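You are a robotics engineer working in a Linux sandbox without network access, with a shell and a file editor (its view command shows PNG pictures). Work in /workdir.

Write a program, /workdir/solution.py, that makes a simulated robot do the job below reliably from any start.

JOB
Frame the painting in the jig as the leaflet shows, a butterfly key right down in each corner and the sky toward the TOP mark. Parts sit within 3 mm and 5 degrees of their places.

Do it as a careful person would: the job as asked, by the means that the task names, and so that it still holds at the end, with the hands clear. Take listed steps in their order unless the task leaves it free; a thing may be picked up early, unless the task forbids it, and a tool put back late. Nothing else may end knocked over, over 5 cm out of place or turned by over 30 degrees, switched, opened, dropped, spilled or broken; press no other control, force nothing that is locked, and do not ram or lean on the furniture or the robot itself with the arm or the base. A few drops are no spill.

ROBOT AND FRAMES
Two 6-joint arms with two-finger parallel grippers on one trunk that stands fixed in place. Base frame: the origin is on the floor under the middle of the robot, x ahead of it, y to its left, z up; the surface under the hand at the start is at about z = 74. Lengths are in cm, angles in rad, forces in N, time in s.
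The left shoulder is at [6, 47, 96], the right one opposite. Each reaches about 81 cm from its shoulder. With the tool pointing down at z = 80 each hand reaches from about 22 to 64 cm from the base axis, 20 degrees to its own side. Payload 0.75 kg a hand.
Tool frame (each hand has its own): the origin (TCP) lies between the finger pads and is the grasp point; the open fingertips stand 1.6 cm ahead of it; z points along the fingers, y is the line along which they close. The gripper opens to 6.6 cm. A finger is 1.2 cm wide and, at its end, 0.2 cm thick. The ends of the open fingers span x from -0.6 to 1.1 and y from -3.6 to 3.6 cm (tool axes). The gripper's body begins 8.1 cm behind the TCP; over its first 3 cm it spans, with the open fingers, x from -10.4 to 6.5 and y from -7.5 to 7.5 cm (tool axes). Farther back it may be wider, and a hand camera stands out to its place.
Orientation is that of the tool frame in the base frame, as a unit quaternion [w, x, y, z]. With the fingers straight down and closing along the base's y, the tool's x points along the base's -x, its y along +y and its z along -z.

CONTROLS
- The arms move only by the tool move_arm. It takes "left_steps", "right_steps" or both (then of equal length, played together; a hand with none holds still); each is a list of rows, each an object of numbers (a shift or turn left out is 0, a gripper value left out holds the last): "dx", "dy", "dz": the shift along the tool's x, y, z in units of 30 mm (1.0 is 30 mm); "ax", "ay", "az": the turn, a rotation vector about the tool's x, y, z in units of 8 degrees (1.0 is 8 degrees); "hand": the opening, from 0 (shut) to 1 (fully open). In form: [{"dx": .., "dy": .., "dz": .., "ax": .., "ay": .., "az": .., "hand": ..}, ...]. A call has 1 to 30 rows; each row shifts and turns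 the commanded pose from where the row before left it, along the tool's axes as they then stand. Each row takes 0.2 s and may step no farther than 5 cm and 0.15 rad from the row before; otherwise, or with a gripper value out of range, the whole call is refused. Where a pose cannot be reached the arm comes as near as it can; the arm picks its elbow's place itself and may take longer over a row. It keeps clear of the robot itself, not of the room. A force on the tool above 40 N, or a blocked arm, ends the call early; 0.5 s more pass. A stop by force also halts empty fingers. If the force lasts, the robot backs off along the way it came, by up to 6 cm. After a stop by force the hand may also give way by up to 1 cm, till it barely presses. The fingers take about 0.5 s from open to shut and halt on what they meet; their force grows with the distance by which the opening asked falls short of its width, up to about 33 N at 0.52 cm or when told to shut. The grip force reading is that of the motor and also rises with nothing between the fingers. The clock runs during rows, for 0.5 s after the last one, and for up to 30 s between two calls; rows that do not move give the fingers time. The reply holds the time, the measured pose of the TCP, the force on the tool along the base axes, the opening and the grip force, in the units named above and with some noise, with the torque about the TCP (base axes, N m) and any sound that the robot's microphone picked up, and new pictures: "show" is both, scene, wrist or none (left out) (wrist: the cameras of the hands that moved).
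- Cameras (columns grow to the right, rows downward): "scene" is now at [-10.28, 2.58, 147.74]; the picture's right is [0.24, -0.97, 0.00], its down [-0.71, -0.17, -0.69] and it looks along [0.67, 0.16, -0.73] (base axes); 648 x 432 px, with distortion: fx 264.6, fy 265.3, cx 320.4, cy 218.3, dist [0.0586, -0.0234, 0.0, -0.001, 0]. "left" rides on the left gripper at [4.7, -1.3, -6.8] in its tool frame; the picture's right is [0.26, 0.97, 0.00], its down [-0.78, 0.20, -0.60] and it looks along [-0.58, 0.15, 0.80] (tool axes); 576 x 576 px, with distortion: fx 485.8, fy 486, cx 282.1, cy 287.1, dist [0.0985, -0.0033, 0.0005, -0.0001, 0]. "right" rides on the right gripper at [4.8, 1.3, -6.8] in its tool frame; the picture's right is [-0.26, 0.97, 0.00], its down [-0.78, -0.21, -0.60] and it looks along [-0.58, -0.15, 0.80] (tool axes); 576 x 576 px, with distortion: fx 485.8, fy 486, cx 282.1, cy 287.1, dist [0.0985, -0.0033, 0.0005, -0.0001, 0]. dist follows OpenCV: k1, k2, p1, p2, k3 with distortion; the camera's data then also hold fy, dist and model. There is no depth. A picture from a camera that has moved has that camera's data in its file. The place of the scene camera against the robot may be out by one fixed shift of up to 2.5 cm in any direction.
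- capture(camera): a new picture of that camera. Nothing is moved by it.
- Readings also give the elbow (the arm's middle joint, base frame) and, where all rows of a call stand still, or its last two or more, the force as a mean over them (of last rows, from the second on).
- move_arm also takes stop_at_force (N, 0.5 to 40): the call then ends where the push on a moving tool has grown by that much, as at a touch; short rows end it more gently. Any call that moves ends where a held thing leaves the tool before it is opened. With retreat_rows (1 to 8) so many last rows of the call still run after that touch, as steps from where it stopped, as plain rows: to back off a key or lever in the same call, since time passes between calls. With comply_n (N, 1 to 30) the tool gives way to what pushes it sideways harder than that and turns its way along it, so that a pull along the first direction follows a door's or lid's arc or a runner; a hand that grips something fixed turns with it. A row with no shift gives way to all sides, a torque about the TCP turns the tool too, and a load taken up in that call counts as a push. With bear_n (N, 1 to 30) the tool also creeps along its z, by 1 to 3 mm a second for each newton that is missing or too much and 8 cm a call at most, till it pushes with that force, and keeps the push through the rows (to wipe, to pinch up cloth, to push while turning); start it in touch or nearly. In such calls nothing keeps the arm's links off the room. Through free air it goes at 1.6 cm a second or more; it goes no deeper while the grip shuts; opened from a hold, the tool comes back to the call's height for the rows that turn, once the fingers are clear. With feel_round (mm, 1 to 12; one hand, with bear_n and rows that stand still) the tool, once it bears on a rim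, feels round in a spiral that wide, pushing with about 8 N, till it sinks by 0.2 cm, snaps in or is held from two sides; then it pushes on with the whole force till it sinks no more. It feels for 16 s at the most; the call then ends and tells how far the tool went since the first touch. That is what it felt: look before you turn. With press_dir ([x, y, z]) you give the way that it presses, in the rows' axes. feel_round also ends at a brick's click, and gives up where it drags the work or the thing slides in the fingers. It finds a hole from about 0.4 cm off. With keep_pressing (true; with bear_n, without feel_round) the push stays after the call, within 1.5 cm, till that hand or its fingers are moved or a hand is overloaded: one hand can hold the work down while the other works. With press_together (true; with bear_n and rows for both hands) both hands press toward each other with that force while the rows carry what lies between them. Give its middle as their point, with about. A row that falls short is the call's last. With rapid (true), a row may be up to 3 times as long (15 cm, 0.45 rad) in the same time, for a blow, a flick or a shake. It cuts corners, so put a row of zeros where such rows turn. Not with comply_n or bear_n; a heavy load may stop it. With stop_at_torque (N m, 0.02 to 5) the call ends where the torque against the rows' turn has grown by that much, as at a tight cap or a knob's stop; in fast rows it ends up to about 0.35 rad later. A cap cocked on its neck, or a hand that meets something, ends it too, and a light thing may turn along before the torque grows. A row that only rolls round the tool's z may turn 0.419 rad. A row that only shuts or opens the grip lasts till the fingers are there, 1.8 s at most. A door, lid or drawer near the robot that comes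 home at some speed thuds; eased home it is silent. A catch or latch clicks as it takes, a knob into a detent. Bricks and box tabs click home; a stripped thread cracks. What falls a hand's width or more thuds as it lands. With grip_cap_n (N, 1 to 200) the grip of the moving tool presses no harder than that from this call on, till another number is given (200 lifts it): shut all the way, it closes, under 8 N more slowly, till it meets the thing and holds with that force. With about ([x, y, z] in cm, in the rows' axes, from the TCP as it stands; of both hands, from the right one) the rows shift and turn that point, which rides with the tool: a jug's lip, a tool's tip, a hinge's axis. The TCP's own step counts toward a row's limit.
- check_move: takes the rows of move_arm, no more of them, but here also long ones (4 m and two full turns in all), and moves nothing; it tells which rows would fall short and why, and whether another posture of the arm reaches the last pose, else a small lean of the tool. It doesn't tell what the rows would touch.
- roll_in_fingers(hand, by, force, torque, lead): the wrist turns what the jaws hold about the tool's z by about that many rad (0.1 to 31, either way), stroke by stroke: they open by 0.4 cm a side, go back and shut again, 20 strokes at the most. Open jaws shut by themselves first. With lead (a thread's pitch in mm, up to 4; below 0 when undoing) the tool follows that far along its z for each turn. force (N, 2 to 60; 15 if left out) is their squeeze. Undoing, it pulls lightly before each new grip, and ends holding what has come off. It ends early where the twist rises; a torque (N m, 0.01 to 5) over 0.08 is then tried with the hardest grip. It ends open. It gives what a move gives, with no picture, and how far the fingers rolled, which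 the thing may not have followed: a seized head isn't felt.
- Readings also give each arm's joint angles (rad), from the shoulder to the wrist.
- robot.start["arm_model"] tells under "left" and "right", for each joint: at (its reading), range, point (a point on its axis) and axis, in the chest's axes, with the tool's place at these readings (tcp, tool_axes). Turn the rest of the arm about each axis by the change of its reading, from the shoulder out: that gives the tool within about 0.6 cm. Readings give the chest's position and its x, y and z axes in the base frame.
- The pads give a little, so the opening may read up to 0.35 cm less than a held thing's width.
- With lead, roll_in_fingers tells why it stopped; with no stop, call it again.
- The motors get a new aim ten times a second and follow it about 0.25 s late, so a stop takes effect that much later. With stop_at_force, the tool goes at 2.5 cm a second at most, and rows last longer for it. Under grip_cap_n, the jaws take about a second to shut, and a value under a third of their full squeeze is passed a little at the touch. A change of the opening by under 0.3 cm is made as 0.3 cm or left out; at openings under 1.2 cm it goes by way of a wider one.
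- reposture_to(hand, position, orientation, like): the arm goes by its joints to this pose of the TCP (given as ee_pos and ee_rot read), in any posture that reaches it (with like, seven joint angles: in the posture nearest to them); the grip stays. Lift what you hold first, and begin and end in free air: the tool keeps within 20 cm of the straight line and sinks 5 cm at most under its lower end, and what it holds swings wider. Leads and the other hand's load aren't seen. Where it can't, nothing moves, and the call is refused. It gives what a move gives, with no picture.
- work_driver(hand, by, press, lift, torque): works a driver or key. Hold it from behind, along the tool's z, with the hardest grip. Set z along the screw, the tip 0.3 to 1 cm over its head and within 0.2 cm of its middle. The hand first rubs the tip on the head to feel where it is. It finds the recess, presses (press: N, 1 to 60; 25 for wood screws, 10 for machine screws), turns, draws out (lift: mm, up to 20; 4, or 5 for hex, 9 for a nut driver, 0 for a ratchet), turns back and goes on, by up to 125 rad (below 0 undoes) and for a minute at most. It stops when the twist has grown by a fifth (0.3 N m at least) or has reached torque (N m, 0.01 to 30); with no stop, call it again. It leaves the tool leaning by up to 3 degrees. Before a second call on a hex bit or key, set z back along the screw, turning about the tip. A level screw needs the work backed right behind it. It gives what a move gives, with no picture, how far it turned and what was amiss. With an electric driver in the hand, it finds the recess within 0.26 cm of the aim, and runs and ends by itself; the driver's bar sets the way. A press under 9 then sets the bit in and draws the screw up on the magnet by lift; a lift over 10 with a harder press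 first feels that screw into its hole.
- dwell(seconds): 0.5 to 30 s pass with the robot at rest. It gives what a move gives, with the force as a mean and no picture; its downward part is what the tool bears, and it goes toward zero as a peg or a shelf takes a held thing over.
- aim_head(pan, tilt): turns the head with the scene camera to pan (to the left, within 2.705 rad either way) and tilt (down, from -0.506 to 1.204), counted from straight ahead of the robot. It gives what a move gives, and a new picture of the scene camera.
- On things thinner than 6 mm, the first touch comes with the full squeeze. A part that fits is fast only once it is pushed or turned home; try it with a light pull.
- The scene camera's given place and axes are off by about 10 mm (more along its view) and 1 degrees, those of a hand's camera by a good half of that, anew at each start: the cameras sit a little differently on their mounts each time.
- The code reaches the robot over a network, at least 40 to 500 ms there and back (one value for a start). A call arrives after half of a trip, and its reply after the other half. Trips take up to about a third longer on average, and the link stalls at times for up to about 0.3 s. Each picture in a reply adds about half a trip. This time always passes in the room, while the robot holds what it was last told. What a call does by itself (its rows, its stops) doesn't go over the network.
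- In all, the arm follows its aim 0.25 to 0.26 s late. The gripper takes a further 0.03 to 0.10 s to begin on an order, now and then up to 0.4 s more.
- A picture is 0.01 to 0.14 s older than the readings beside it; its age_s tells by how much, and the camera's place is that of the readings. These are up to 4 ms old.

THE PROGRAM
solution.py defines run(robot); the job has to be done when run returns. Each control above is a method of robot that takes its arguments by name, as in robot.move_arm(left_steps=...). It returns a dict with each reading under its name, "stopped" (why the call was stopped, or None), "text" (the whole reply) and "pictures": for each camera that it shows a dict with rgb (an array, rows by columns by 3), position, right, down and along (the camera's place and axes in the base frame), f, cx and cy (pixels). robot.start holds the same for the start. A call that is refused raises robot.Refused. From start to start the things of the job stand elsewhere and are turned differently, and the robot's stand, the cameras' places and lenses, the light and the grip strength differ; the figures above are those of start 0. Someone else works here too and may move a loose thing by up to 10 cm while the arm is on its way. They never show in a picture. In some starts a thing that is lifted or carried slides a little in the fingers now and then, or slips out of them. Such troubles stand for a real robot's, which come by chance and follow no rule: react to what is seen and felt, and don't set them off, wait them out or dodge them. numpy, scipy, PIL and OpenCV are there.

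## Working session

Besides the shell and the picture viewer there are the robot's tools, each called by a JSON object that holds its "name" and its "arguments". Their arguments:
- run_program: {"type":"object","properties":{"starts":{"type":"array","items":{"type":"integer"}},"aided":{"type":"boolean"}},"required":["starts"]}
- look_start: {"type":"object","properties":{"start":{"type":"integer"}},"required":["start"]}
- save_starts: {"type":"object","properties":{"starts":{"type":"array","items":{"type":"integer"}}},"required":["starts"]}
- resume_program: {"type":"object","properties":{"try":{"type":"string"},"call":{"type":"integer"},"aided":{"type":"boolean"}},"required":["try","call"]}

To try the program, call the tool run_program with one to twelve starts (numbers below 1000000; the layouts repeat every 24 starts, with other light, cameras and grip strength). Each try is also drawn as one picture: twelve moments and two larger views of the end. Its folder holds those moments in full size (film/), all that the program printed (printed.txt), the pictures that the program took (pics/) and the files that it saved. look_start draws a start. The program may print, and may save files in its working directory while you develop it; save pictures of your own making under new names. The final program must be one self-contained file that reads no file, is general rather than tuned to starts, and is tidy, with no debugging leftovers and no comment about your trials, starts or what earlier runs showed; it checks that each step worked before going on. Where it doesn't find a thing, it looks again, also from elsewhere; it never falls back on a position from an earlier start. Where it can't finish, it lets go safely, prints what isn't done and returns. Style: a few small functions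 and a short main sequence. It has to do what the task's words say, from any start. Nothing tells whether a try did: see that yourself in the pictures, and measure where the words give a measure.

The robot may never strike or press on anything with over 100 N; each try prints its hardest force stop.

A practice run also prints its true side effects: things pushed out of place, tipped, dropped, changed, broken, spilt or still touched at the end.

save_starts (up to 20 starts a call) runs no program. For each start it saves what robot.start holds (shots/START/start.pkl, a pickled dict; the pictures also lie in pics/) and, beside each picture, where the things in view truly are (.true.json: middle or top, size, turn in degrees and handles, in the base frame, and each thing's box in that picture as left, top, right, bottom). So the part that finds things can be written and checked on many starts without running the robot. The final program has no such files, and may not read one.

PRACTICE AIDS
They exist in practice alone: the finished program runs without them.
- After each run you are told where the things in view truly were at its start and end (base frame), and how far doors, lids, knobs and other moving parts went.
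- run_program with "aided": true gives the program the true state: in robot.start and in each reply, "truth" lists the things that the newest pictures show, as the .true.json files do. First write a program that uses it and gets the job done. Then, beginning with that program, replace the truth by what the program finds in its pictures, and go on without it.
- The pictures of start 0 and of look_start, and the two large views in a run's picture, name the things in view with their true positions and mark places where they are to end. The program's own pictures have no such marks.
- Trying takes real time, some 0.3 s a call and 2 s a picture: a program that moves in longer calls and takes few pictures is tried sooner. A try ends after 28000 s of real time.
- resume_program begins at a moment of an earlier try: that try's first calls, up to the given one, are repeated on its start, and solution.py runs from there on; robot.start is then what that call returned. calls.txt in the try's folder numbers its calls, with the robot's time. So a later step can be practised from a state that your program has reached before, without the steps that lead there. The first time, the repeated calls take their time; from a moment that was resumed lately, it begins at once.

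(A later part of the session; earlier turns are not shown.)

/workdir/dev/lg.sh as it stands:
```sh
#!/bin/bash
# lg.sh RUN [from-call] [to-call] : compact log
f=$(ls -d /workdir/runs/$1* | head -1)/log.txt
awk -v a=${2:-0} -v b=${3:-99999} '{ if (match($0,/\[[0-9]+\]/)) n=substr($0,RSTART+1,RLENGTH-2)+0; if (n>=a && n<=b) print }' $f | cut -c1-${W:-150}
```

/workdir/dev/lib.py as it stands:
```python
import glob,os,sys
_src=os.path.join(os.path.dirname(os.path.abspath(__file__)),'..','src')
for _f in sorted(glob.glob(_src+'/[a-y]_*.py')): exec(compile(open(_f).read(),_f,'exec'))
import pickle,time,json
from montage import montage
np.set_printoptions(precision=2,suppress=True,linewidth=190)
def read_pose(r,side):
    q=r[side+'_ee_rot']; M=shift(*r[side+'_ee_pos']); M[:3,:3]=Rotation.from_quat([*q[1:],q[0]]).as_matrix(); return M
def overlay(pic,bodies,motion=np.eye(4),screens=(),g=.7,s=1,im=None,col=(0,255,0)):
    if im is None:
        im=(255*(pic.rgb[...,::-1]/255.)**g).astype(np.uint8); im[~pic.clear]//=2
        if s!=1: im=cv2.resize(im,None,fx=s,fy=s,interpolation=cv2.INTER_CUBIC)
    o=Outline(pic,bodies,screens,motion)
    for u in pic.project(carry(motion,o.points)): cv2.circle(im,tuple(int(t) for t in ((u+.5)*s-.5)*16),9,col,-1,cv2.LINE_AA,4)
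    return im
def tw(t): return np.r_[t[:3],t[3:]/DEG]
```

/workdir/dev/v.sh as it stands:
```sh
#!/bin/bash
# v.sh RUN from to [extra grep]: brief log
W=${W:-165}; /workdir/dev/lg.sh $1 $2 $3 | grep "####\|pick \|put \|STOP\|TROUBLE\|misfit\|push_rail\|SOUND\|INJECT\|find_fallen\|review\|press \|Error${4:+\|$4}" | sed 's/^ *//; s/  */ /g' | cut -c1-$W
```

View /workdir/dev/m.png

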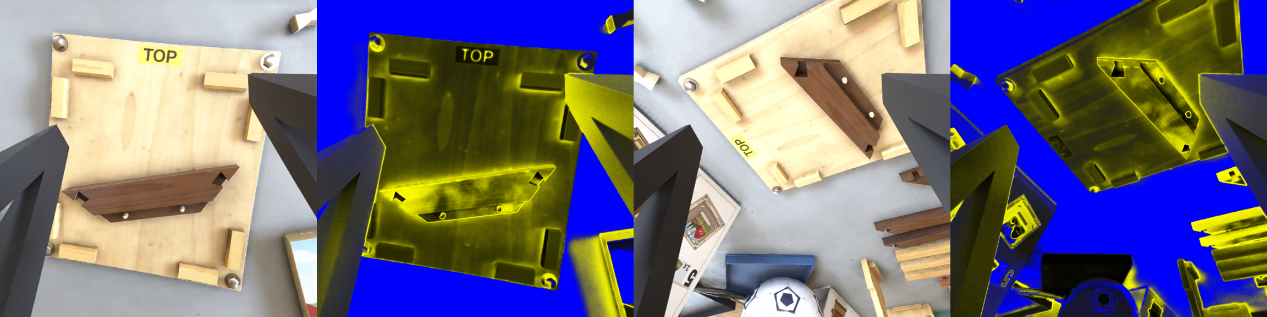

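```bash
cd /workdir; cat dev/t_fall.py; grep -l "find_fallen \(rail\|barn\|spruce\)" runs/*/log.txt | tr '\n' ' '; grep -h "find_fallen \(rail\|barn\|spruce\)" runs/0[23]*/log.txt | wc -l
```

```text
"""t_fall.py RUN...: replay the fallen-key search on the saved pictures"""
from st import *
_S=[]
_n=is_new_part
def _w(b,pic,p,found,fit,flat):
    r=_n(b,pic,p,found,fit,flat)
    if not flat:
        o=Outline(pic,[found],b.bodies(),np.eye(4)); px=pic.project(o.points); m=unexplained(b,pic); u,v=px.round().astype(int).T
        off,st=o.edges(px,1.5); good=st*np.exp(-off**2)
        print('      %s s%.2f n%d novel %.2f (%d) clear %.2f %s y%.0f t%.0f'%('ACC' if r else 'rej',fit.score,fit.count,(good*m[v,u]).mean(),(good*m[v,u]).sum(),clearance(found,b.known()),(found.middle()-b.jig.pose[:3,3]*[1,1,0]).round(1),yaw_of(found.pose)/DEG,np.arccos(found.pose[2,2].clip(-1,1))/DEG),flush=True)
    return r
check_part.__globals__['is_new_part']=_w
from show import load, picture
import re
for run in sys.argv[1:]:
    F,files=load(run); log=open('/workdir/runs/%s/log.txt'%run).read()
    for c0,c1,res in re.findall(r'\[(\d+)\] find_fallen key .*?\[(\d+)\] =find_fallen ([^\n]*)',log,re.S):
        print(run,c0,res.split('|')[1][:110])
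        for c in [c for c in sorted(files) if int(c0)<c<=int(c1)]:
            b=restore(run,int(c0)); lost=b.fallen[-1]; pic=picture(files[c]); arm=b.arms['right' in files[c]]
            arm.track(inverse(arm.sign,pic.pose@inv(arm.given_mount))); pic.pose=arm.camera(); pic.blank(fingers(arm.tool(),OPEN)); t=time.time()
            check_hand(b,arm,pic); before=list(b.loose); note_parts(b,arm,pic,round_about(lost.middle(),14))
            print('   ',c,['table %s'%p.middle().round(1) for p in b.loose if p.kind is lost.kind and p not in before and p.doubt<=SEEN],flush=True)
            if b.missing(lost.kind)>0:
              for n,(doubt,guesses) in enumerate(fallen_guesses(b,pic,lost)):
                p=Part(lost.kind,guesses[0],doubt)
                if check_part(b,arm,pic,p,guesses,flat=False) and p.pose[2,3]>TABLE+.9: b.loose.append(p)
runs/031_start48/log.txt runs/031_start61/log.txt runs/031_start68/log.txt runs/032_start77/log.txt runs/032_start78/log.txt runs/032_start79/log.txt runs/032_start81/log.txt runs/033_start100/log.txt runs/033_start107/log.txt runs/033_start109/log.txt runs/033_start110/log.txt runs/033_start113/log.txt runs/035_start117/log.txt runs/035_start118/log.txt runs/035_start134/log.txt 32
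```

```bash
cd /workdir; cat src/f_arm.py
```

```text
# ---------------------------------------------------------------- the arms

OPEN = 6.6
DROOP = np.array([0, 2.3, 2.7, 8, 7, 0]) * 1e-3       # rad that a joint gives for each N m of weight
STICK = np.array([3.5, 13, 9, 3.8, 3.3, 6.3]) * 1e-3  # rad by which friction holds a joint back
BRISK = np.array([3, 9, 9, 4, 7, 4]) * 1e-3           # rad for each cm at which a joint turns steadily
RUN_UP = 2.5
STIFFNESS = np.array([100, 245, 250, 48, 110, 20])    # N m for each rad
USUAL_WEIGHT = np.array([0, 8.5, 4, 0, 0, 0])
# What the readings miss, by its usual size: each joint's zero, its give under weight, the shoulder's
# place, the tool's place on the wrist, and a part for each joint that passes with the posture.
ZERO, GIVE, SHOULDER, WRIST, PASSING = slice(6), slice(6, 12), slice(12, 15), slice(15, 21), slice(21, 27)
ERRORS = np.r_[np.full(6, 1.6 * DEG), np.array([0, 0.15, 0.4, 1, 1, 0]) * DEG, 2.5, 2.5, 0.3,
               np.full(3, 0.15), np.full(3, 0.3 * DEG), np.array([0.08, 0.08, 0.1, 0.2, 0.2, 0.2]) * DEG]


class Trouble(Exception):
    """A step did not work out."""


class DeadEnd(Trouble):
    """Trouble that a new try is unlikely to mend."""


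class Arm:
    """One arm with its camera. It learns from pictures where its tool truly is."""

    def __init__(self, robot, side):
        self.robot, self.side, self.sign = robot, side, 1 if side == "left" else -1
        self.error, self.doubt = np.zeros(len(ERRORS)), np.diag(ERRORS ** 2)
        reply = robot.dwell(seconds=0.5)
        self.q = self.angles(reply)
        self.read(reply)
        self.aim = self.q - DROOP * weight_torques(self.sign, self.q)
        self.heading = np.zeros(6)
        self.mount = self.given_mount = inv(forward(self.sign, self.q)) @ self.capture().pose
        self.held = self.grip = self.taken = None
        self.slipped = False

    def angles(self, reply):
        """The joint readings, which are coarse, refined by the reading of the tool's pose."""
        q, pose = np.delete(reply[self.side + "_joint angles"], 2), shift(*reply[self.side + "_ee_pos"])
        pose[:3, :3] = Rotation.from_quat(np.roll(reply[self.side + "_ee_rot"], -1)).as_matrix()
        weights = np.repeat([0.06, 1], 3)
        slopes = jacobian(self.sign, q) * weights[:, None]
        return q + np.linalg.solve(slopes.T @ slopes + np.eye(6),
                                   slopes.T @ (weights * between(forward(self.sign, q), pose)))

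    def read(self, reply):
        self.track(self.angles(reply))
        self.gap = reply[self.side + "_finger_gap"]

    def track(self, q):
        keep = np.ones(len(ERRORS))
        keep[PASSING] = np.exp(-norm(q - self.q) / 0.4 - 0.03)
        self.error = self.error * keep
        self.doubt = self.doubt * np.outer(keep, keep) + np.diag((1 - keep ** 2) * ERRORS ** 2)
        self.q = q

    # ---- where the tool truly is

    def tool(self, q=None, error=None):
        q, e = self.q if q is None else q, self.error if error is None else error
        q = q + e[ZERO] + e[PASSING] + e[GIVE] * (weight_torques(self.sign, q) - USUAL_WEIGHT)
        return shift(*e[SHOULDER]) @ forward(self.sign, q) @ screw(e[WRIST])

    def rough_tools(self, q):
        e = self.error
        return shift(*e[SHOULDER]) @ forward(self.sign, q + e[ZERO]) @ screw(e[WRIST])

    def rough_joints(self, tools):
        e = self.error
        return inverse(self.sign, shift(*-e[SHOULDER]) @ tools @ inv(screw(e[WRIST]))) - e[ZERO]

    def joints(self, tool):
        """The readings at which the tool truly has a pose."""
        q = self.rough_joints(tool) - self.error[PASSING]
        if np.isfinite(q).all():
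            q = q - self.error[GIVE] * (weight_torques(self.sign, q) - USUAL_WEIGHT)
        if not within_limits(q):
            raise Trouble(f"the {self.side} hand cannot reach there")
        return q

    def sensitivity(self):
        """The tool's twist about the base origin for each of the errors."""
        tool = self.tool()
        steps = [twist_of(tool, self.tool(error=self.error + 1e-5 * e)) for e in np.eye(len(ERRORS))]
        return np.array(steps).T * 1e5

    def modes(self):
        """Twists by which the tool may be off."""
        slopes, floor = self.sensitivity(), wobble(self.tool(), 0.05, 0.2 * DEG)
        return np.linalg.cholesky(2 * slopes @ self.doubt @ slopes.T + floor.T @ floor).T

    def learn(self, picture, fit, loose=STILL):
        """Take in a fit to this hand's picture. Along the loose modes the things may be off, not the hand."""
        weight = fit.weight / (1 + fit.count / 25)
        pull = loose @ weight
        weight = weight - pull.T @ np.linalg.solve(pull @ loose.T + np.eye(len(loose)), pull)
        slopes, tool = self.sensitivity(), self.tool()
        gain = self.doubt @ slopes.T @ np.linalg.solve(
            np.eye(6) + weight @ slopes @ self.doubt @ slopes.T, weight)
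        self.error = self.error + gain @ twist_of(tool, inv(fit.motion) @ tool)
        self.doubt = self.doubt - gain @ slopes @ self.doubt
        self.doubt = (self.doubt + self.doubt.T) / 2
        picture.pose = self.camera()

    def unsettle(self):
        """Trust less what the last pictures told, for things have not gone as they should."""
        self.doubt[PASSING, PASSING] += np.diag((2 * ERRORS[PASSING]) ** 2)

    def learn_height(self, point, height):
        """Take in how high a point of the tool truly is."""
        x, y, z = carry(self.tool(), point)
        slopes = np.array([0, 0, 1, y, -x, 0]) @ self.sensitivity()
        gain = self.doubt @ slopes / (slopes @ self.doubt @ slopes + 0.04 ** 2)
        self.error, self.doubt = self.error + gain * (height - z), self.doubt - np.outer(gain, slopes @ self.doubt)

    # ---- moving

    def send(self, aims, gap=None):
        """Command these joint angles, one a row."""
        poses = forward(self.sign, np.array([self.aim, *aims]))
        rows = []
        for step in inv(poses[:-1]) @ poses[1:]:
            values = np.r_[step[:3, 3] / 3, Rotation.from_matrix(step[:3, :3]).as_rotvec() / (8 * DEG)]
            rows.append(dict(zip(("dx", "dy", "dz", "ax", "ay", "az"), values.tolist())))
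        if gap is not None:
            rows[0]["hand"] = float(np.clip(gap / OPEN, 0, 1))
        for first in range(0, len(rows), 30):
            try:
                reply = self.robot.move_arm(**{self.side + "_steps": rows[first:first + 30]}, show="none")
            except self.robot.Refused as refusal:
                raise Trouble(f"a move was refused: {refusal}") from None
            self.read(reply)
            self.aim = aims[first:first + 30][-1]
            self.slipped = bool(self.held) and (self.gap < 0.4 or "left the tool" in reply["text"])
            if self.slipped or reply["stopped"] or "short by" in reply["text"]:
                self.regain()
                raise Trouble(f"the {self.held.kind.name} slipped out" if self.slipped else
                              f"the {self.side} arm was stopped: {reply['stopped'] or 'out of reach'}")

    def regain(self):
        """Make the commanded pose known again, where the arm stands."""
        self.aim, self.heading = self.q - DROOP * weight_torques(self.sign, self.q), np.zeros(6)
        pose = forward(self.sign, self.aim)
        try:
            self.read(self.robot.reposture_to(
                hand=self.side, position=pose[:3, 3].tolist(), like=np.insert(self.aim, 2, 0).tolist(),
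                orientation=np.roll(Rotation.from_matrix(pose[:3, :3]).as_quat(), 1).tolist()))
        except self.robot.Refused:
            pass

    def follow(self, waypoints, stride=4.0, gap=None):
        """Go through joint readings in rows of `stride` cm, leading each joint by its droop and friction."""
        aims, last = [self.aim], self.q
        for q in waypoints:
            self.heading = np.where(np.abs(q - last) > 0.002, np.sign(q - last), self.heading)
            lead = self.heading * STICK - DROOP * weight_torques(self.sign, q)
            aims += spaced(self.sign, aims[-1], last + lead, 4.0)
            aims += spaced(self.sign, aims[-1], q + lead, stride)
            last = q
        self.send(aims[1:] + aims[-1:], gap)

    def slide(self, tool, stride=1.0, gap=None):
        """Take the tool to a pose in a roughly straight line."""
        start = self.tool()
        twist = between(start, tool)
        count = 1 + int(norm(twist[:3]) / 2)
        self.follow([self.joints(screw(twist * (i + 1) / count, start[:3, 3]) @ start) for i in range(count)],
                    stride, gap)

    def pushing(self, point, force):
        """How far to aim beyond a touch so that a point of the tool presses straight down."""
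        return -0.01 * force * jacobian(self.sign, self.q, point)[2] / STIFFNESS

    def bear(self, point, force):
        """Press down with a point of the tool for a moment, and tell how low it got."""
        rest, push = self.aim, self.pushing(point, force)
        self.send([rest + share * push for share in (0.15, 0.3, 0.45, 0.6, 0.8, 1, 1, 1)])
        lowest = carry(self.tool(), point)[2]
        self.send([rest + share * push for share in (0.6, 0.2, 0, 0)])
        return lowest

    def fingers_to(self, gap):
        self.send([self.aim] * 4, gap)

    def capture(self):
        return Picture(self.robot.capture(camera=self.side)["pictures"][self.side])

    def look(self):
        """A picture from this hand."""
        picture = self.capture()
        self.track(inverse(self.sign, picture.pose @ inv(self.given_mount)))
        picture.pose = self.camera()
        return picture

    def camera(self):
        return self.tool() @ self.mount

    def find_mount(self):
        """Measure how the camera sits on the gripper, from the fingers that it shows."""
        for gaps in ((3.5, OPEN), (2.5, 5, OPEN), (4.2, OPEN)):
            jobs = []
            for gap in gaps:
                self.fingers_to(gap)
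                picture = self.look()
                picture.pose = self.mount
                jobs.append((picture, fingers(np.eye(4), self.gap), []))
            fit = align(jobs, wobble(self.mount, 0.55, 0.5 * DEG))
            if fit.score > 0.6:
                break
        self.mount = inv(fit.motion) @ self.mount


class Glide:
    """A straight run of the fingertips to a pose, during which every joint keeps turning its own way.

    Friction then holds each joint back by the same amount every time, and that amount is learnt and led.
    `goal` is a function that gives the tool's pose at the end, by the newest knowledge.
    """

    def __init__(self, arm, goal, way):
        q, spins = arm.joints(goal()), RANDOM.normal(size=(4000, 3)) * 0.5 * DEG
        twists = np.c_[np.tile(way / norm(way), (len(spins), 1)), spins]
        rates = np.linalg.solve(jacobian(arm.sign, q, TIP), twists.T).T
        costs = 3 * (np.maximum(1 - np.abs(rates) / BRISK, 0) ** 2).sum(1) + norm(spins / DEG, axis=1) ** 2
        best = (costs + 9 * ~within_limits(q - 6 * rates, 0.03)).argmin()
        self.arm, self.goal, self.twist, self.ways = arm, goal, twists[best], np.sign(rates[best])
        self.lead, self.gain = self.ways * STICK, 1.0

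    def pose(self, short):
        """The tool's pose so far short of the goal."""
        goal = self.goal()
        return screw(-self.twist * np.repeat([short, min(short, 4.5)], 3), carry(goal, TIP)) @ goal

    def aim_for(self, q):
        return q + self.lead - DROOP * weight_torques(self.arm.sign, q)

    def to(self, short, gap=None):
        """Stop so far short of the goal, after backing off for a run-up if there is no room for one."""
        arm, q = self.arm, self.arm.joints(self.pose(short))
        if ((q - arm.q) * self.ways / BRISK).min() < 0.3:
            back = arm.joints(self.pose(short + RUN_UP))
            arm.follow([back], 1.5)
        else:
            back = arm.q
        aims = spaced(arm.sign, arm.aim, self.aim_for(back), 4.0)
        self.run(aims + spaced(arm.sign, aims[-1], self.aim_for(q), 0.7), gap)
        self.lead = self.lead + self.gain * (q - arm.q)
        self.gain = max(0.5, 0.85 * self.gain)

    def on(self, short, beyond=0.0, force=0.0):
        """Go on from a stop to the goal, or aim beyond it. With a force, press down on the way."""
        arm = self.arm
        end = self.pose(self.miss(short)[1] / self.twist[2] - beyond)
        step = arm.joints(end) - arm.joints(self.pose(short))
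        if force:
            push = arm.pushing(TIP, force)
            self.run([arm.aim + way * step + share * push for way, share in (
                (0.2, 0), (0.4, 0), (0.45, 0.1), (0.45, 0.2), (0.45, 0.35), (0.45, 0.5), (0.45, 0.7),
                (0.45, 1), (0.45, 1), (0.45, 1), (0.7, 0.7), (1, 0.3), (1, 0))])
        else:
            self.run(spaced(arm.sign, arm.aim, arm.aim + step, 0.25))

    def run(self, aims, gap=None):
        self.arm.heading = self.ways
        self.arm.send(aims + aims[-1:] * 2, gap)

    def miss(self, short, points=TIP[None]):
        """How far, at worst, some points of the tool are beside where they should be, and how far above."""
        off = carry(self.arm.tool(), points) - carry(self.pose(short), points)
        above = off[:, 2].mean()
        off -= above * self.twist[:3] / self.twist[2]
        return norm(off[:, :2], axis=1).max(), above


def twist_of(start, end):
    """The twist about the base origin that takes one pose to another near it."""
    step = between(start, end)
    return np.r_[step[:3] - np.cross(step[3:], start[:3, 3]), step[3:]]


def spaced(sign, start, end, stride):
    """Joint angles from start (left out) to end, close enough to each other for one row."""
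    poses = forward(sign, start + np.outer(np.linspace(0, 1, 21), end - start))
    turns = Rotation.from_matrix(poses[:-1, :3, :3].transpose(0, 2, 1) @ poses[1:, :3, :3]).magnitude()
    count = 1 + int(20 * max(norm(np.diff(poses[:, :3, 3], axis=0), axis=1).max() / stride, turns.max() / 0.135))
    return list(start + np.outer(np.arange(1, count + 1) / count, end - start))
```

```bash
cd /workdir; dev/lg.sh 035_start134 126 197 | grep -v "=align J\|=align R pic.*n[0-9][0-9] " | cut -c1-150 | awk 'NR<30 || NR>75' | head -110
```

```text
[126] put bottom rail (39.64 -0.99 75.20 y-90.2 t0.0)
  [127] =align R pic127 s0.83 n323 d[ 0.02 -0.1   0.05] r[ 0.5 -0.4 -0. ]
  [128] =route l q[0.85 0.94 0.89 0.24 1.11 2.3 ] miss [-0. -4.  6.  1. -1.  1.]
  [129] =align R pic129 s0.78 n325 d[0.08 0.08 0.04] r[-0.   0.2 -0. ]
  [131] =to l 2.3 off [ 0.15 -0.02  0.09] [ 0.2 -0.2 -0. ] F[ 1. -1.  2.]
  [132] =align R pic132 s0.75 n325 d[0.08 0.08 0.05] r[-0.1  0.2 -0. ]
    [134] =to l 1.1 off [ 0.19 -0.06  0.45] [-0.6 -0.3  0.3] F[0. 0. 5.]
    [136] =to l 1.1 off [ 0.01 -0.06  0.12] [-0.2 -0.1 -0.1] F[ 0. -1.  4.]
    [137] =align R pic137 s0.69 n308 d[0.08 0.26 0.12] r[ 7.1 -0.2  0.2]
    [139] =to l 1.1 off [-0.04 -0.04  0.09] [ 0.1 -0.  -0.1] F[-0.  0.  6.]
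    [140] =align R pic140 s0.34 n327 d[ 0.06  0.27 -0.09] r[ 2.   1.1 -0.6]
    [140] =align R pic140 s0.67 n287 d[0.09 0.46 0.15] r[14.9 -0.4 -0.1]
    [142] =to l 1.1 off [ 0.01 -0.06  0.1 ] [0.  0.  0.3] F[1. 1. 5.]
    [143] =align R pic143 s0.64 n270 d[-0.01  0.19  0.05] r[7.7 0.4 0.2]
    [143] =align R pic143 s0.65 n268 d[-0.01  0.19  0.04] r[7.9 0.4 0.1]
    [145] =to l 1.1 off [-0.02 -0.08  0.09] [-0.1  0.1 -0.1] F[0. 1. 8.]
    [146] =align R pic146 s0.37 n271 d[-0.05  0.2  -0.03] r[ 1.9  0.6 -0.8]
    [146] =align R pic146 s0.65 n269 d[0.   0.38 0.01] r[15.5 -0.1  0.1]
    [148] =to l 1.1 off [-0.08 -0.07  0.04] [-0.4  0.3  0.4] F[ 0. -1.  8.]
    [149] =align R pic149 s0.63 n276 d[0.01 0.19 0.01] r[ 7.6 -0.5 -0.1]
    [149] =align R pic149 s0.68 n281 d[ 0.02  0.2  -0.08] r[ 8.8 -1.7 -0.5]
    [151] =to l 1.1 off [-0.15  0.26 -0.3 ] [ 0.3  0.6 -0.1] F[-2.  2.  6.]
    [153] =to l 1.1 off [ 0.02 -0.1   0.17] [-0.2 -0.5 -0.1] F[0. 0. 6.]
    [154] =align R pic154 s0.37 n267 d[-0.06  0.08  0.  ] r[ 1.2  0.2 -0.6]
    [154] =align R pic154 s0.67 n282 d[ 0.01  0.31 -0.12] r[13.7 -1.9 -0.2]
    [156] =to l 1.1 off [0.14 0.06 0.64] [-0.5 -0.3 -0.1] F[-3.  4. 12.]
    [157] =align R pic157 s0.72 n284 d[ 0.03  0.06 -0.  ] r[ 0.4 -0.8  0.1]
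    [159] =to l 1.1 off [0.24 0.12 0.59] [-0.1  0.7  0.6] F[-8.  8. 22.]
    [161] =to l 1.1 off [0.14 0.11 0.55] [-0.   0.4  0.5] F[-10.  11.  25.]
  [194] =align R pic194 s0.78 n282 d[-0.01  0.05 -0.36] r[0.3 2.4 0. ]
  [194] TROUBLE the left hand cannot reach there
[194] #### fill bottom rail t=407 real=533
[194] put table (57.00 28.00 74.00 y-90.0 t0.0)
  [195] =align R pic195 s0.78 n280 d[-0.01  0.05 -0.36] r[0.3 2.4 0.1]
    [196] STOP stopped in row 30 (left hand): the held thing left the tool; the commanded pose is now the measured one ['stops so far: 3, the hardest 
    [197] TROUBLE the rail slipped out
[197] #### fill bottom rail t=417 real=540
[197] let_go (57.29 27.92 78.73 y-89.8 t3.1)
```

```bash
cd /workdir; for r in runs/03[1235]_*; do echo -n "$(basename $r): "; grep -h "has moved\|not where\|shifted" $r/printed.txt | sed 's/At the //; s/the //g' | tr '\n' ';' | cut -c1-220; echo; done
```

```text
031_start48: 
031_start61: left rail: rail is not where it was;right rail: rail is not where it was;top rail: rail has moved;top rail: rail is not where it was;

031_start62: 
031_start68: top rail: rail is not where it was;

031_start71: 
032_start73: bottom right key: key is not where it was;bottom right key: key is not where it was;

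032_start75: 
032_start76: bottom rail: rail is not where it was;

032_start77: barn panel: barn panel is not where it was;

032_start78: 
032_start79: right rail: rail is not where it was;

032_start80: 
032_start81: bottom left key: key is not where it was;

032_start82: bottom left key: key is not where it was;bottom left key: key is not where it was;bottom left key: key is not where it was;

032_start83: 
033_start100: 
033_start107: 
033_start108: 
033_start109: bottom rail: rail is not where it was;

033_start110: right rail: rail is not where it was;

033_start111: bottom left key: key is not where it was;bottom left key: key is not where it was put;bottom left key: key is not where it was;

033_start112: bottom rail: rail is not where it was;

033_start113: 
033_start114: top rail: rail is not where it was;

033_start97: 
035_start115: top right key: key is not where it was;

035_start116: 
035_start117: top right key: key is not where it was put;top right key: key is not where it was;top right key: key is not where it was;bottom right key: key is not where it was put;left rail: a rail in jig has been shifted;

035_start118: 
035_start119: bottom rail: rail is not where it was;

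035_start120: 
035_start122: top left key: key is not where it was;

035_start134: top rail: a rail in jig has been shifted;bottom rail: rail is not where it was;bottom rail: rail is not where it was;

035_start135: bottom right key: key is not where it was;

035_start137: 
```

```bash
cd /workdir; W=175 dev/v.sh 035_start117 150 9999 | cut -c1-175 | head -90
```

```text
[158] put right rail (49.98 -10.25 75.20 y-0.3 t0.0)
[172] =misfit [0.03 0. ] off (0.03 0.00 0.00 y0.0 t0.0) []
[172] #### fill top right key t=371 real=465
[176] pick right key (50.28 -24.12 74.00 y117.0 t0.0) tilt 20 x 0.2 w 1.1 h 0.9
[191] put top right key (57.61 -8.79 75.80 y44.8 t0.0)
[203] press 18 [57.61 -8.76 77.6 ]
[219] #### fill top right key t=494 real=644
[219] find_fallen key [57.72 -8.95 76.6 ]
[221] =find_fallen ['(57.45 -8.79 76.92 y47.1 t34.8) mid [57.84 -9.04 77.58]'] | truth []
[221] =misfit [0.88 1.57] off (-0.03 0.19 1.12 y2.6 t34.8) []
[221] pick right key (57.45 -8.79 76.92 y47.1 t34.8) tilt -70 x 0.0 w 2.2 h 1.3 skew 24
[234] TROUBLE the grip on the key failed
[234] #### fill top right key t=534 real=727
[234] =misfit [0.93 1.48] off (-0.04 0.18 1.01 y3.0 t36.3) []
[234] pick right key (57.46 -8.77 76.81 y47.5 t36.3) tilt -80 x 0.0 w 2.2 h 1.3 skew 24
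[236] TROUBLE the key is not where it was
[236] #### fill top right key t=538 real=753
[236] find_fallen key [57.87 -9.01 77.46]
[238] =find_fallen ['(65.18 -11.47 74.00 y56.3 t0.0) mid [ 65.18 -11.47 74.8 ]'] | truth []
[238] pick right key (53.33 -18.74 74.00 y79.1 t0.0) tilt 20 x 0.2 w 1.1 h 0.9
[242] TROUBLE the key is not where it was
[242] #### fill top right key t=582 real=983
[245] pick right key (57.13 -21.27 74.00 y132.6 t0.0) tilt 20 x -0.2 w 1.1 h 0.9
[262] put top right key (57.47 -8.81 75.80 y-135.7 t0.0)
[283] press 18 [57.49 -8.74 77.6 ]
[293] =misfit [0.01 0. ] off (-0.00 -0.01 0.00 y-0.2 t0.0) []
[293] #### fill top left key t=689 real=1109
[293] pick right key (61.49 -16.89 74.00 y129.1 t0.0) tilt -30 x -0.0 w 2.2 h 0.8
[310] put table (35.00 -6.00 74.00 y-120.0 t0.0)
[322] pick left key (35.08 -6.09 74.00 y-120.1 t0.0) tilt 28 x 0.3 w 1.1 h 1.0
[344] put top left key (57.68 6.52 75.80 y-45.5 t0.0)
[374] TROUBLE the left hand cannot reach there
[374] #### fill top left key t=874 real=1389
[375] put table (51.00 14.00 74.00 y-30.0 t0.0)
[386] review_rails 
[390] =misfit [0.12 0. ] off (0.07 -0.09 0.00 y0.0 t0.0) []
[391] =misfit [0.1 0. ] off (0.07 -0.03 0.00 y-0.2 t0.0) []
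[391] pick left key (51.06 13.92 74.00 y-30.0 t0.0) tilt 20 x 0.2 w 1.1 h 0.9
[408] put top left key (57.62 6.49 75.80 y-45.3 t0.0)
[421] press 18 [57.63 6.41 77.6 ]
[433] =misfit [0.01 0. ] off (0.01 -0.01 0.00 y0.1 t0.0) []
[433] #### fill bottom right key t=999 real=1569
[433] pick right key (65.18 -11.47 74.00 y56.3 t0.0) tilt -45 x 0.8 w 1.1 h 0.9
[453] put table (57.00 -16.00 74.00 y90.0 t0.0)
[463] pick right key (56.98 -15.97 74.00 y89.9 t0.0) tilt -10 x -0.0 w 2.2 h 0.8
[479] put bottom right key (42.36 -8.74 75.80 y-45.1 t0.0)
[489] press 18 [42.34 -8.76 77.6 ]
[503] #### fill bottom right key t=1153 real=1718
[503] find_fallen key [42.35 -8.79 76.6 ]
[505] =find_fallen ['(42.36 -8.72 76.82 y-45.7 t37.7) mid [42.72 -8.39 77.46]'] | truth []
[505] =misfit [0.87 1.38] off (-0.03 -0.24 1.02 y-0.7 t37.7) []
[505] pick right key (42.36 -8.72 76.82 y-45.7 t37.7) tilt 40 x 0.0 w 2.2 h 0.9
[518] put table (47.00 -18.00 74.00 y60.0 t0.0)
[529] pick right key (47.05 -17.96 74.00 y59.9 t0.0) tilt -10 x -0.0 w 2.2 h 0.8
[544] put bottom right key (42.49 -8.58 75.80 y-45.0 t0.0)
[562] press 18 [42.51 -8.57 77.6 ]
[572] =misfit [0.06 0. ] off (-0.01 -0.05 0.00 y-0.3 t0.0) []
[572] #### fill bottom left key t=1293 real=1850
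[572] pick right key (73.56 -32.81 74.00 y57.8 t0.0) tilt -40 x -0.0 w 2.2 h 0.8 skew 12
[591] put table (65.00 -30.00 74.00 y165.0 t0.0)
[603] pick right key (65.08 -30.00 74.00 y164.6 t0.0) tilt 20 x -0.2 w 1.1 h 0.9
[623] put bottom left key (42.54 6.53 75.80 y-135.0 t0.0)
[644] press 18 [42.54 6.41 77.6 ]
[655] =misfit [0.04 0. ] off (-0.00 -0.01 0.00 y-1.3 t0.0) []
[655] #### fill barn panel t=1461 real=2001
[658] pick right barn panel (34.91 -32.65 74.00 y-134.3 t0.0) tilt -35 x 0.6 w 5.8 h 1.4
[668] put barn panel (50.06 1.89 76.00 y-0.4 t0.0)
[686] #### fill left rail t=1526 real=2066
[686] find_fallen rail [50.15 6.48 76.1 ]
[692] =find_fallen ['(50.04 7.97 75.25 y179.8 t1.9) mid [50.03 5.79 76.08]'] | truth []
[692] =misfit [0.15 0.08] off (0.05 -0.13 0.05 y0.1 t1.9) []
[693] =misfit [0.18 0.16] off (-0.15 -0.10 0.13 y0.0 t1.0) []
[693] #### fill barn panel t=1557 real=2106
[693] =misfit [0.22 0.26] off (0.01 0.17 0.24 y0.3 t0.4) []
[694] =misfit [0.1 0. ] off (-0.06 -0.08 0.00 y-0.0 t0.0) []
[694] #### fill spruce panel t=1557 real=2112
[697] pick right spruce panel (37.77 -15.68 74.00 y-27.9 t0.0) tilt -18 x 0.3 w 5.8 h 1.6
[705] put spruce panel (50.03 -4.12 76.00 y-0.4 t0.0)
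[716] =misfit [0.06 0. ] off (0.03 0.03 0.00 y0.2 t0.0) []
[718] #### end t=1624 real=2170
```

```bash
cd /workdir; dev/lg.sh 035_start117 198 214 | grep -v "=align [JR]" | cut -c1-150; dev/lg.sh 035_start117 484 499 | grep -v "=align [JR]" | cut -c1-150;  dev/lg.sh 035_start117 676 687 | cut -c1-150 | tail -22
```

```text
    [199] =to r 0.8 off [-0.03  0.03  0.04] [-0.2  0.  -0.1] F[0. 0. 1.]
    [200] =align K pic200 s0.77 n171 d[-0.    0.32 -0.06] r[ 1.9  1.3 -0.9]
  [200] =line_up (57.54 -8.72 77.29 y45.1 t0.3) truth []
  [200] on r 0.8 off [-0.06  0.04  0.12] [-0.1  0.   0.1] F[0. 0. 1.]
  [201] =on r 0.0 off [-0.1   0.01  0.17] [-0.2  0.   0. ] F[-7. -5.  5.]
  [201] let_go (57.51 -8.75 76.52 y44.9 t0.2)
    [202] =fingers_to 2.07 -> 2.05
[203] press 18 [57.61 -8.76 77.6 ]
  [204] =route r q[ 0.68  0.94  0.86 -0.2   1.03 -2.26] miss [-0. -5. 13.  1. -9.  2.]
  [206] =to r 1.8 off [0.06 0.   0.06] [ 0.3  0.2 -0.3] F[-1. -0.  1.]
  [207] =to r 0.5 off [ 0.04 -0.01 -0.01] [-0.1 -0.  -0. ] F[1. 0. 1.]
  [207] on r 0.5 off [ 0.04 -0.01 -0.01] [-0.1 -0.  -0. ] F[1. 0. 1.]
  [208] =on r 0.0 off [0.1  0.13 0.21] [ 0.1 -0.4  0.2] F[ 0. -1.  4.]
  [208] bear 18 [57.71 -8.63 77.81]
  [210] =bear 76.85 [56.92 -7.96 77.02]
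[212] =fingers_to 6.60 -> 6.59
[213] =align K pic213 s0.31 n149 d[-0.09  0.08  0.  ] r[0.  0.  0.5]
[213] =align K pic213 s0.32 n150 d[-0.06  0.07  0.  ] r[-0.6 -0.9  0.7]
  [484] =align K pic484 s0.70 n189 d[-0.08 -0.04 -0.09] r[-0.   0.8  0.4]
    [485] =to r 0.8 off [-0.1  -0.06  0.02] [0.1 0.3 0.1] F[0. 1. 2.]
    [486] =align K pic486 s0.77 n186 d[-0.1  -0.04 -0.07] r[-0.2  0.7  0.5]
  [486] =line_up (42.28 -8.80 77.18 y-45.0 t0.3) truth []
  [486] on r 0.8 off [-0.06 -0.04  0.01] [-0.   0.1  0.2] F[0. 1. 2.]
  [487] =on r 0.0 off [ 0.03 -0.05  0.12] [ 0.  -0.1  0.4] F[-0.  0.  6.]
  [487] let_go (42.37 -8.80 76.47 y-44.8 t0.1)
    [488] =fingers_to 3.21 -> 3.21
[489] press 18 [42.34 -8.76 77.6 ]
  [490] =route r q[0.79 0.84 1.01 0.04 1.43 0.12] miss [ 1. -5.  7. -5. -7. -1.]
  [492] =to r 1.8 off [-0.01  0.22 -0.02] [0.1 0.  0.1] F[2. 1. 1.]
  [493] =to r 0.5 off [0.08 0.   0.23] [ 0.2  0.2 -0.1] F[1. 0. 1.]
  [493] on r 0.5 off [0.08 0.   0.23] [ 0.2  0.2 -0.1] F[1. 0. 1.]
  [494] =on r 0.0 off [-0.1  -0.21 -0.11] [-0.1  0.5  0.1] F[-2. -2.  5.]
  [494] bear 18 [42.23 -8.96 77.49]
  [496] =bear 76.83 [42.07 -9.17 76.88]
[498] =fingers_to 6.60 -> 6.59
[499] =align K pic499 s0.38 n141 d[0.06 0.08 0.  ] r[ 0.   0.  -0.3]
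[499] =align K pic499 s0.39 n149 d[0.08 0.02 0.02] r[-1.7 -0.6 -0.9]
    [681] =to r 1.1 off [ 0.02 -0.12 -0.13] [-0.3  0.3 -0.1] F[-5. -8.  1.]
    [682] =align P pic682 s0.89 n256 d[-0.03  0.03 -0.08] r[-0.3  0.9 -0.1]
    [682] =align JRRKRRKKK pic682 s0.43 n199 d[-0.17 -0.03 -0.27] r[ 0.2  0.2 -0.1]
    [682] =align J pic682 s0.00 n0 d[0. 0. 0.] r[0. 0. 0.]
    [682] =align R pic682 s0.74 n31 d[-0.22 -0.12 -0.04] r[-0.1  0.   0.5]
    [682] =align R pic682 s0.65 n38 d[-0.12 -0.14  0.  ] r[0.  0.  0.2]
  [682] =line_up (50.13 1.99 77.19 y-0.0 t0.5) truth []
  [682] on r 1.1 off [ 0.05 -0.06 -0.01] [-0.3  0.2 -0.1] F[-5. -8.  1.]
  [683] =on r 0.0 off [0.05 0.03 0.14] [-0.4 -0.   0.1] F[-4. -7.  2.]
  [683] let_go (50.14 2.07 76.24 y-0.2 t0.4)
    [684] =fingers_to 6.60 -> 6.59
[686] =align JRRKRRKKK pic686 s0.39 n867 d[-0.    0.28  0.13] r[ 0.8  0.1 -0.2]
[686] =align J pic686 s0.64 n129 d[-0.02  0.19  0.09] r[ 0.3 -0.   0. ]
[686] =align R pic686 s0.69 n114 d[-0.02 -0.1   0.  ] r[-0.  0. -0.]
[686] =align R pic686 s0.74 n62 d[ 0.06  0.06 -0.05] r[ 0.  -0.  -0.3]
[686] =align R pic686 s0.89 n154 d[-0.02 -0.74 -0.01] r[-0.2  0.  -0.1]
[686] =align R pic686 s0.68 n114 d[-0.01 -0.09  0.  ] r[ 0.  0. -0.]
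[686] =align R pic686 s0.60 n89 d[ 0.04 -0.01  0.  ] r[ 0.   0.  -0.2]
[686] =align R pic686 s0.24 n247 d[-0.19  0.13  0.  ] r[ 0.   0.  -0.1]
[686] #### fill left rail t=1526 real=2066
[686] find_fallen rail [50.15  6.48 76.1 ]
  [687] =route r q[-0.15 -0.52  2.19  0.    1.47 -0.15] miss [-11.   1.   3.  -4.  -6.  -8.]
```

```bash
cd /workdir; python3 dev/show.py 035_start117 200 205 213 486 491 499 cols=3 s=0.75 o=0 2>&1 | tail -3
```

```text
(no output)
```

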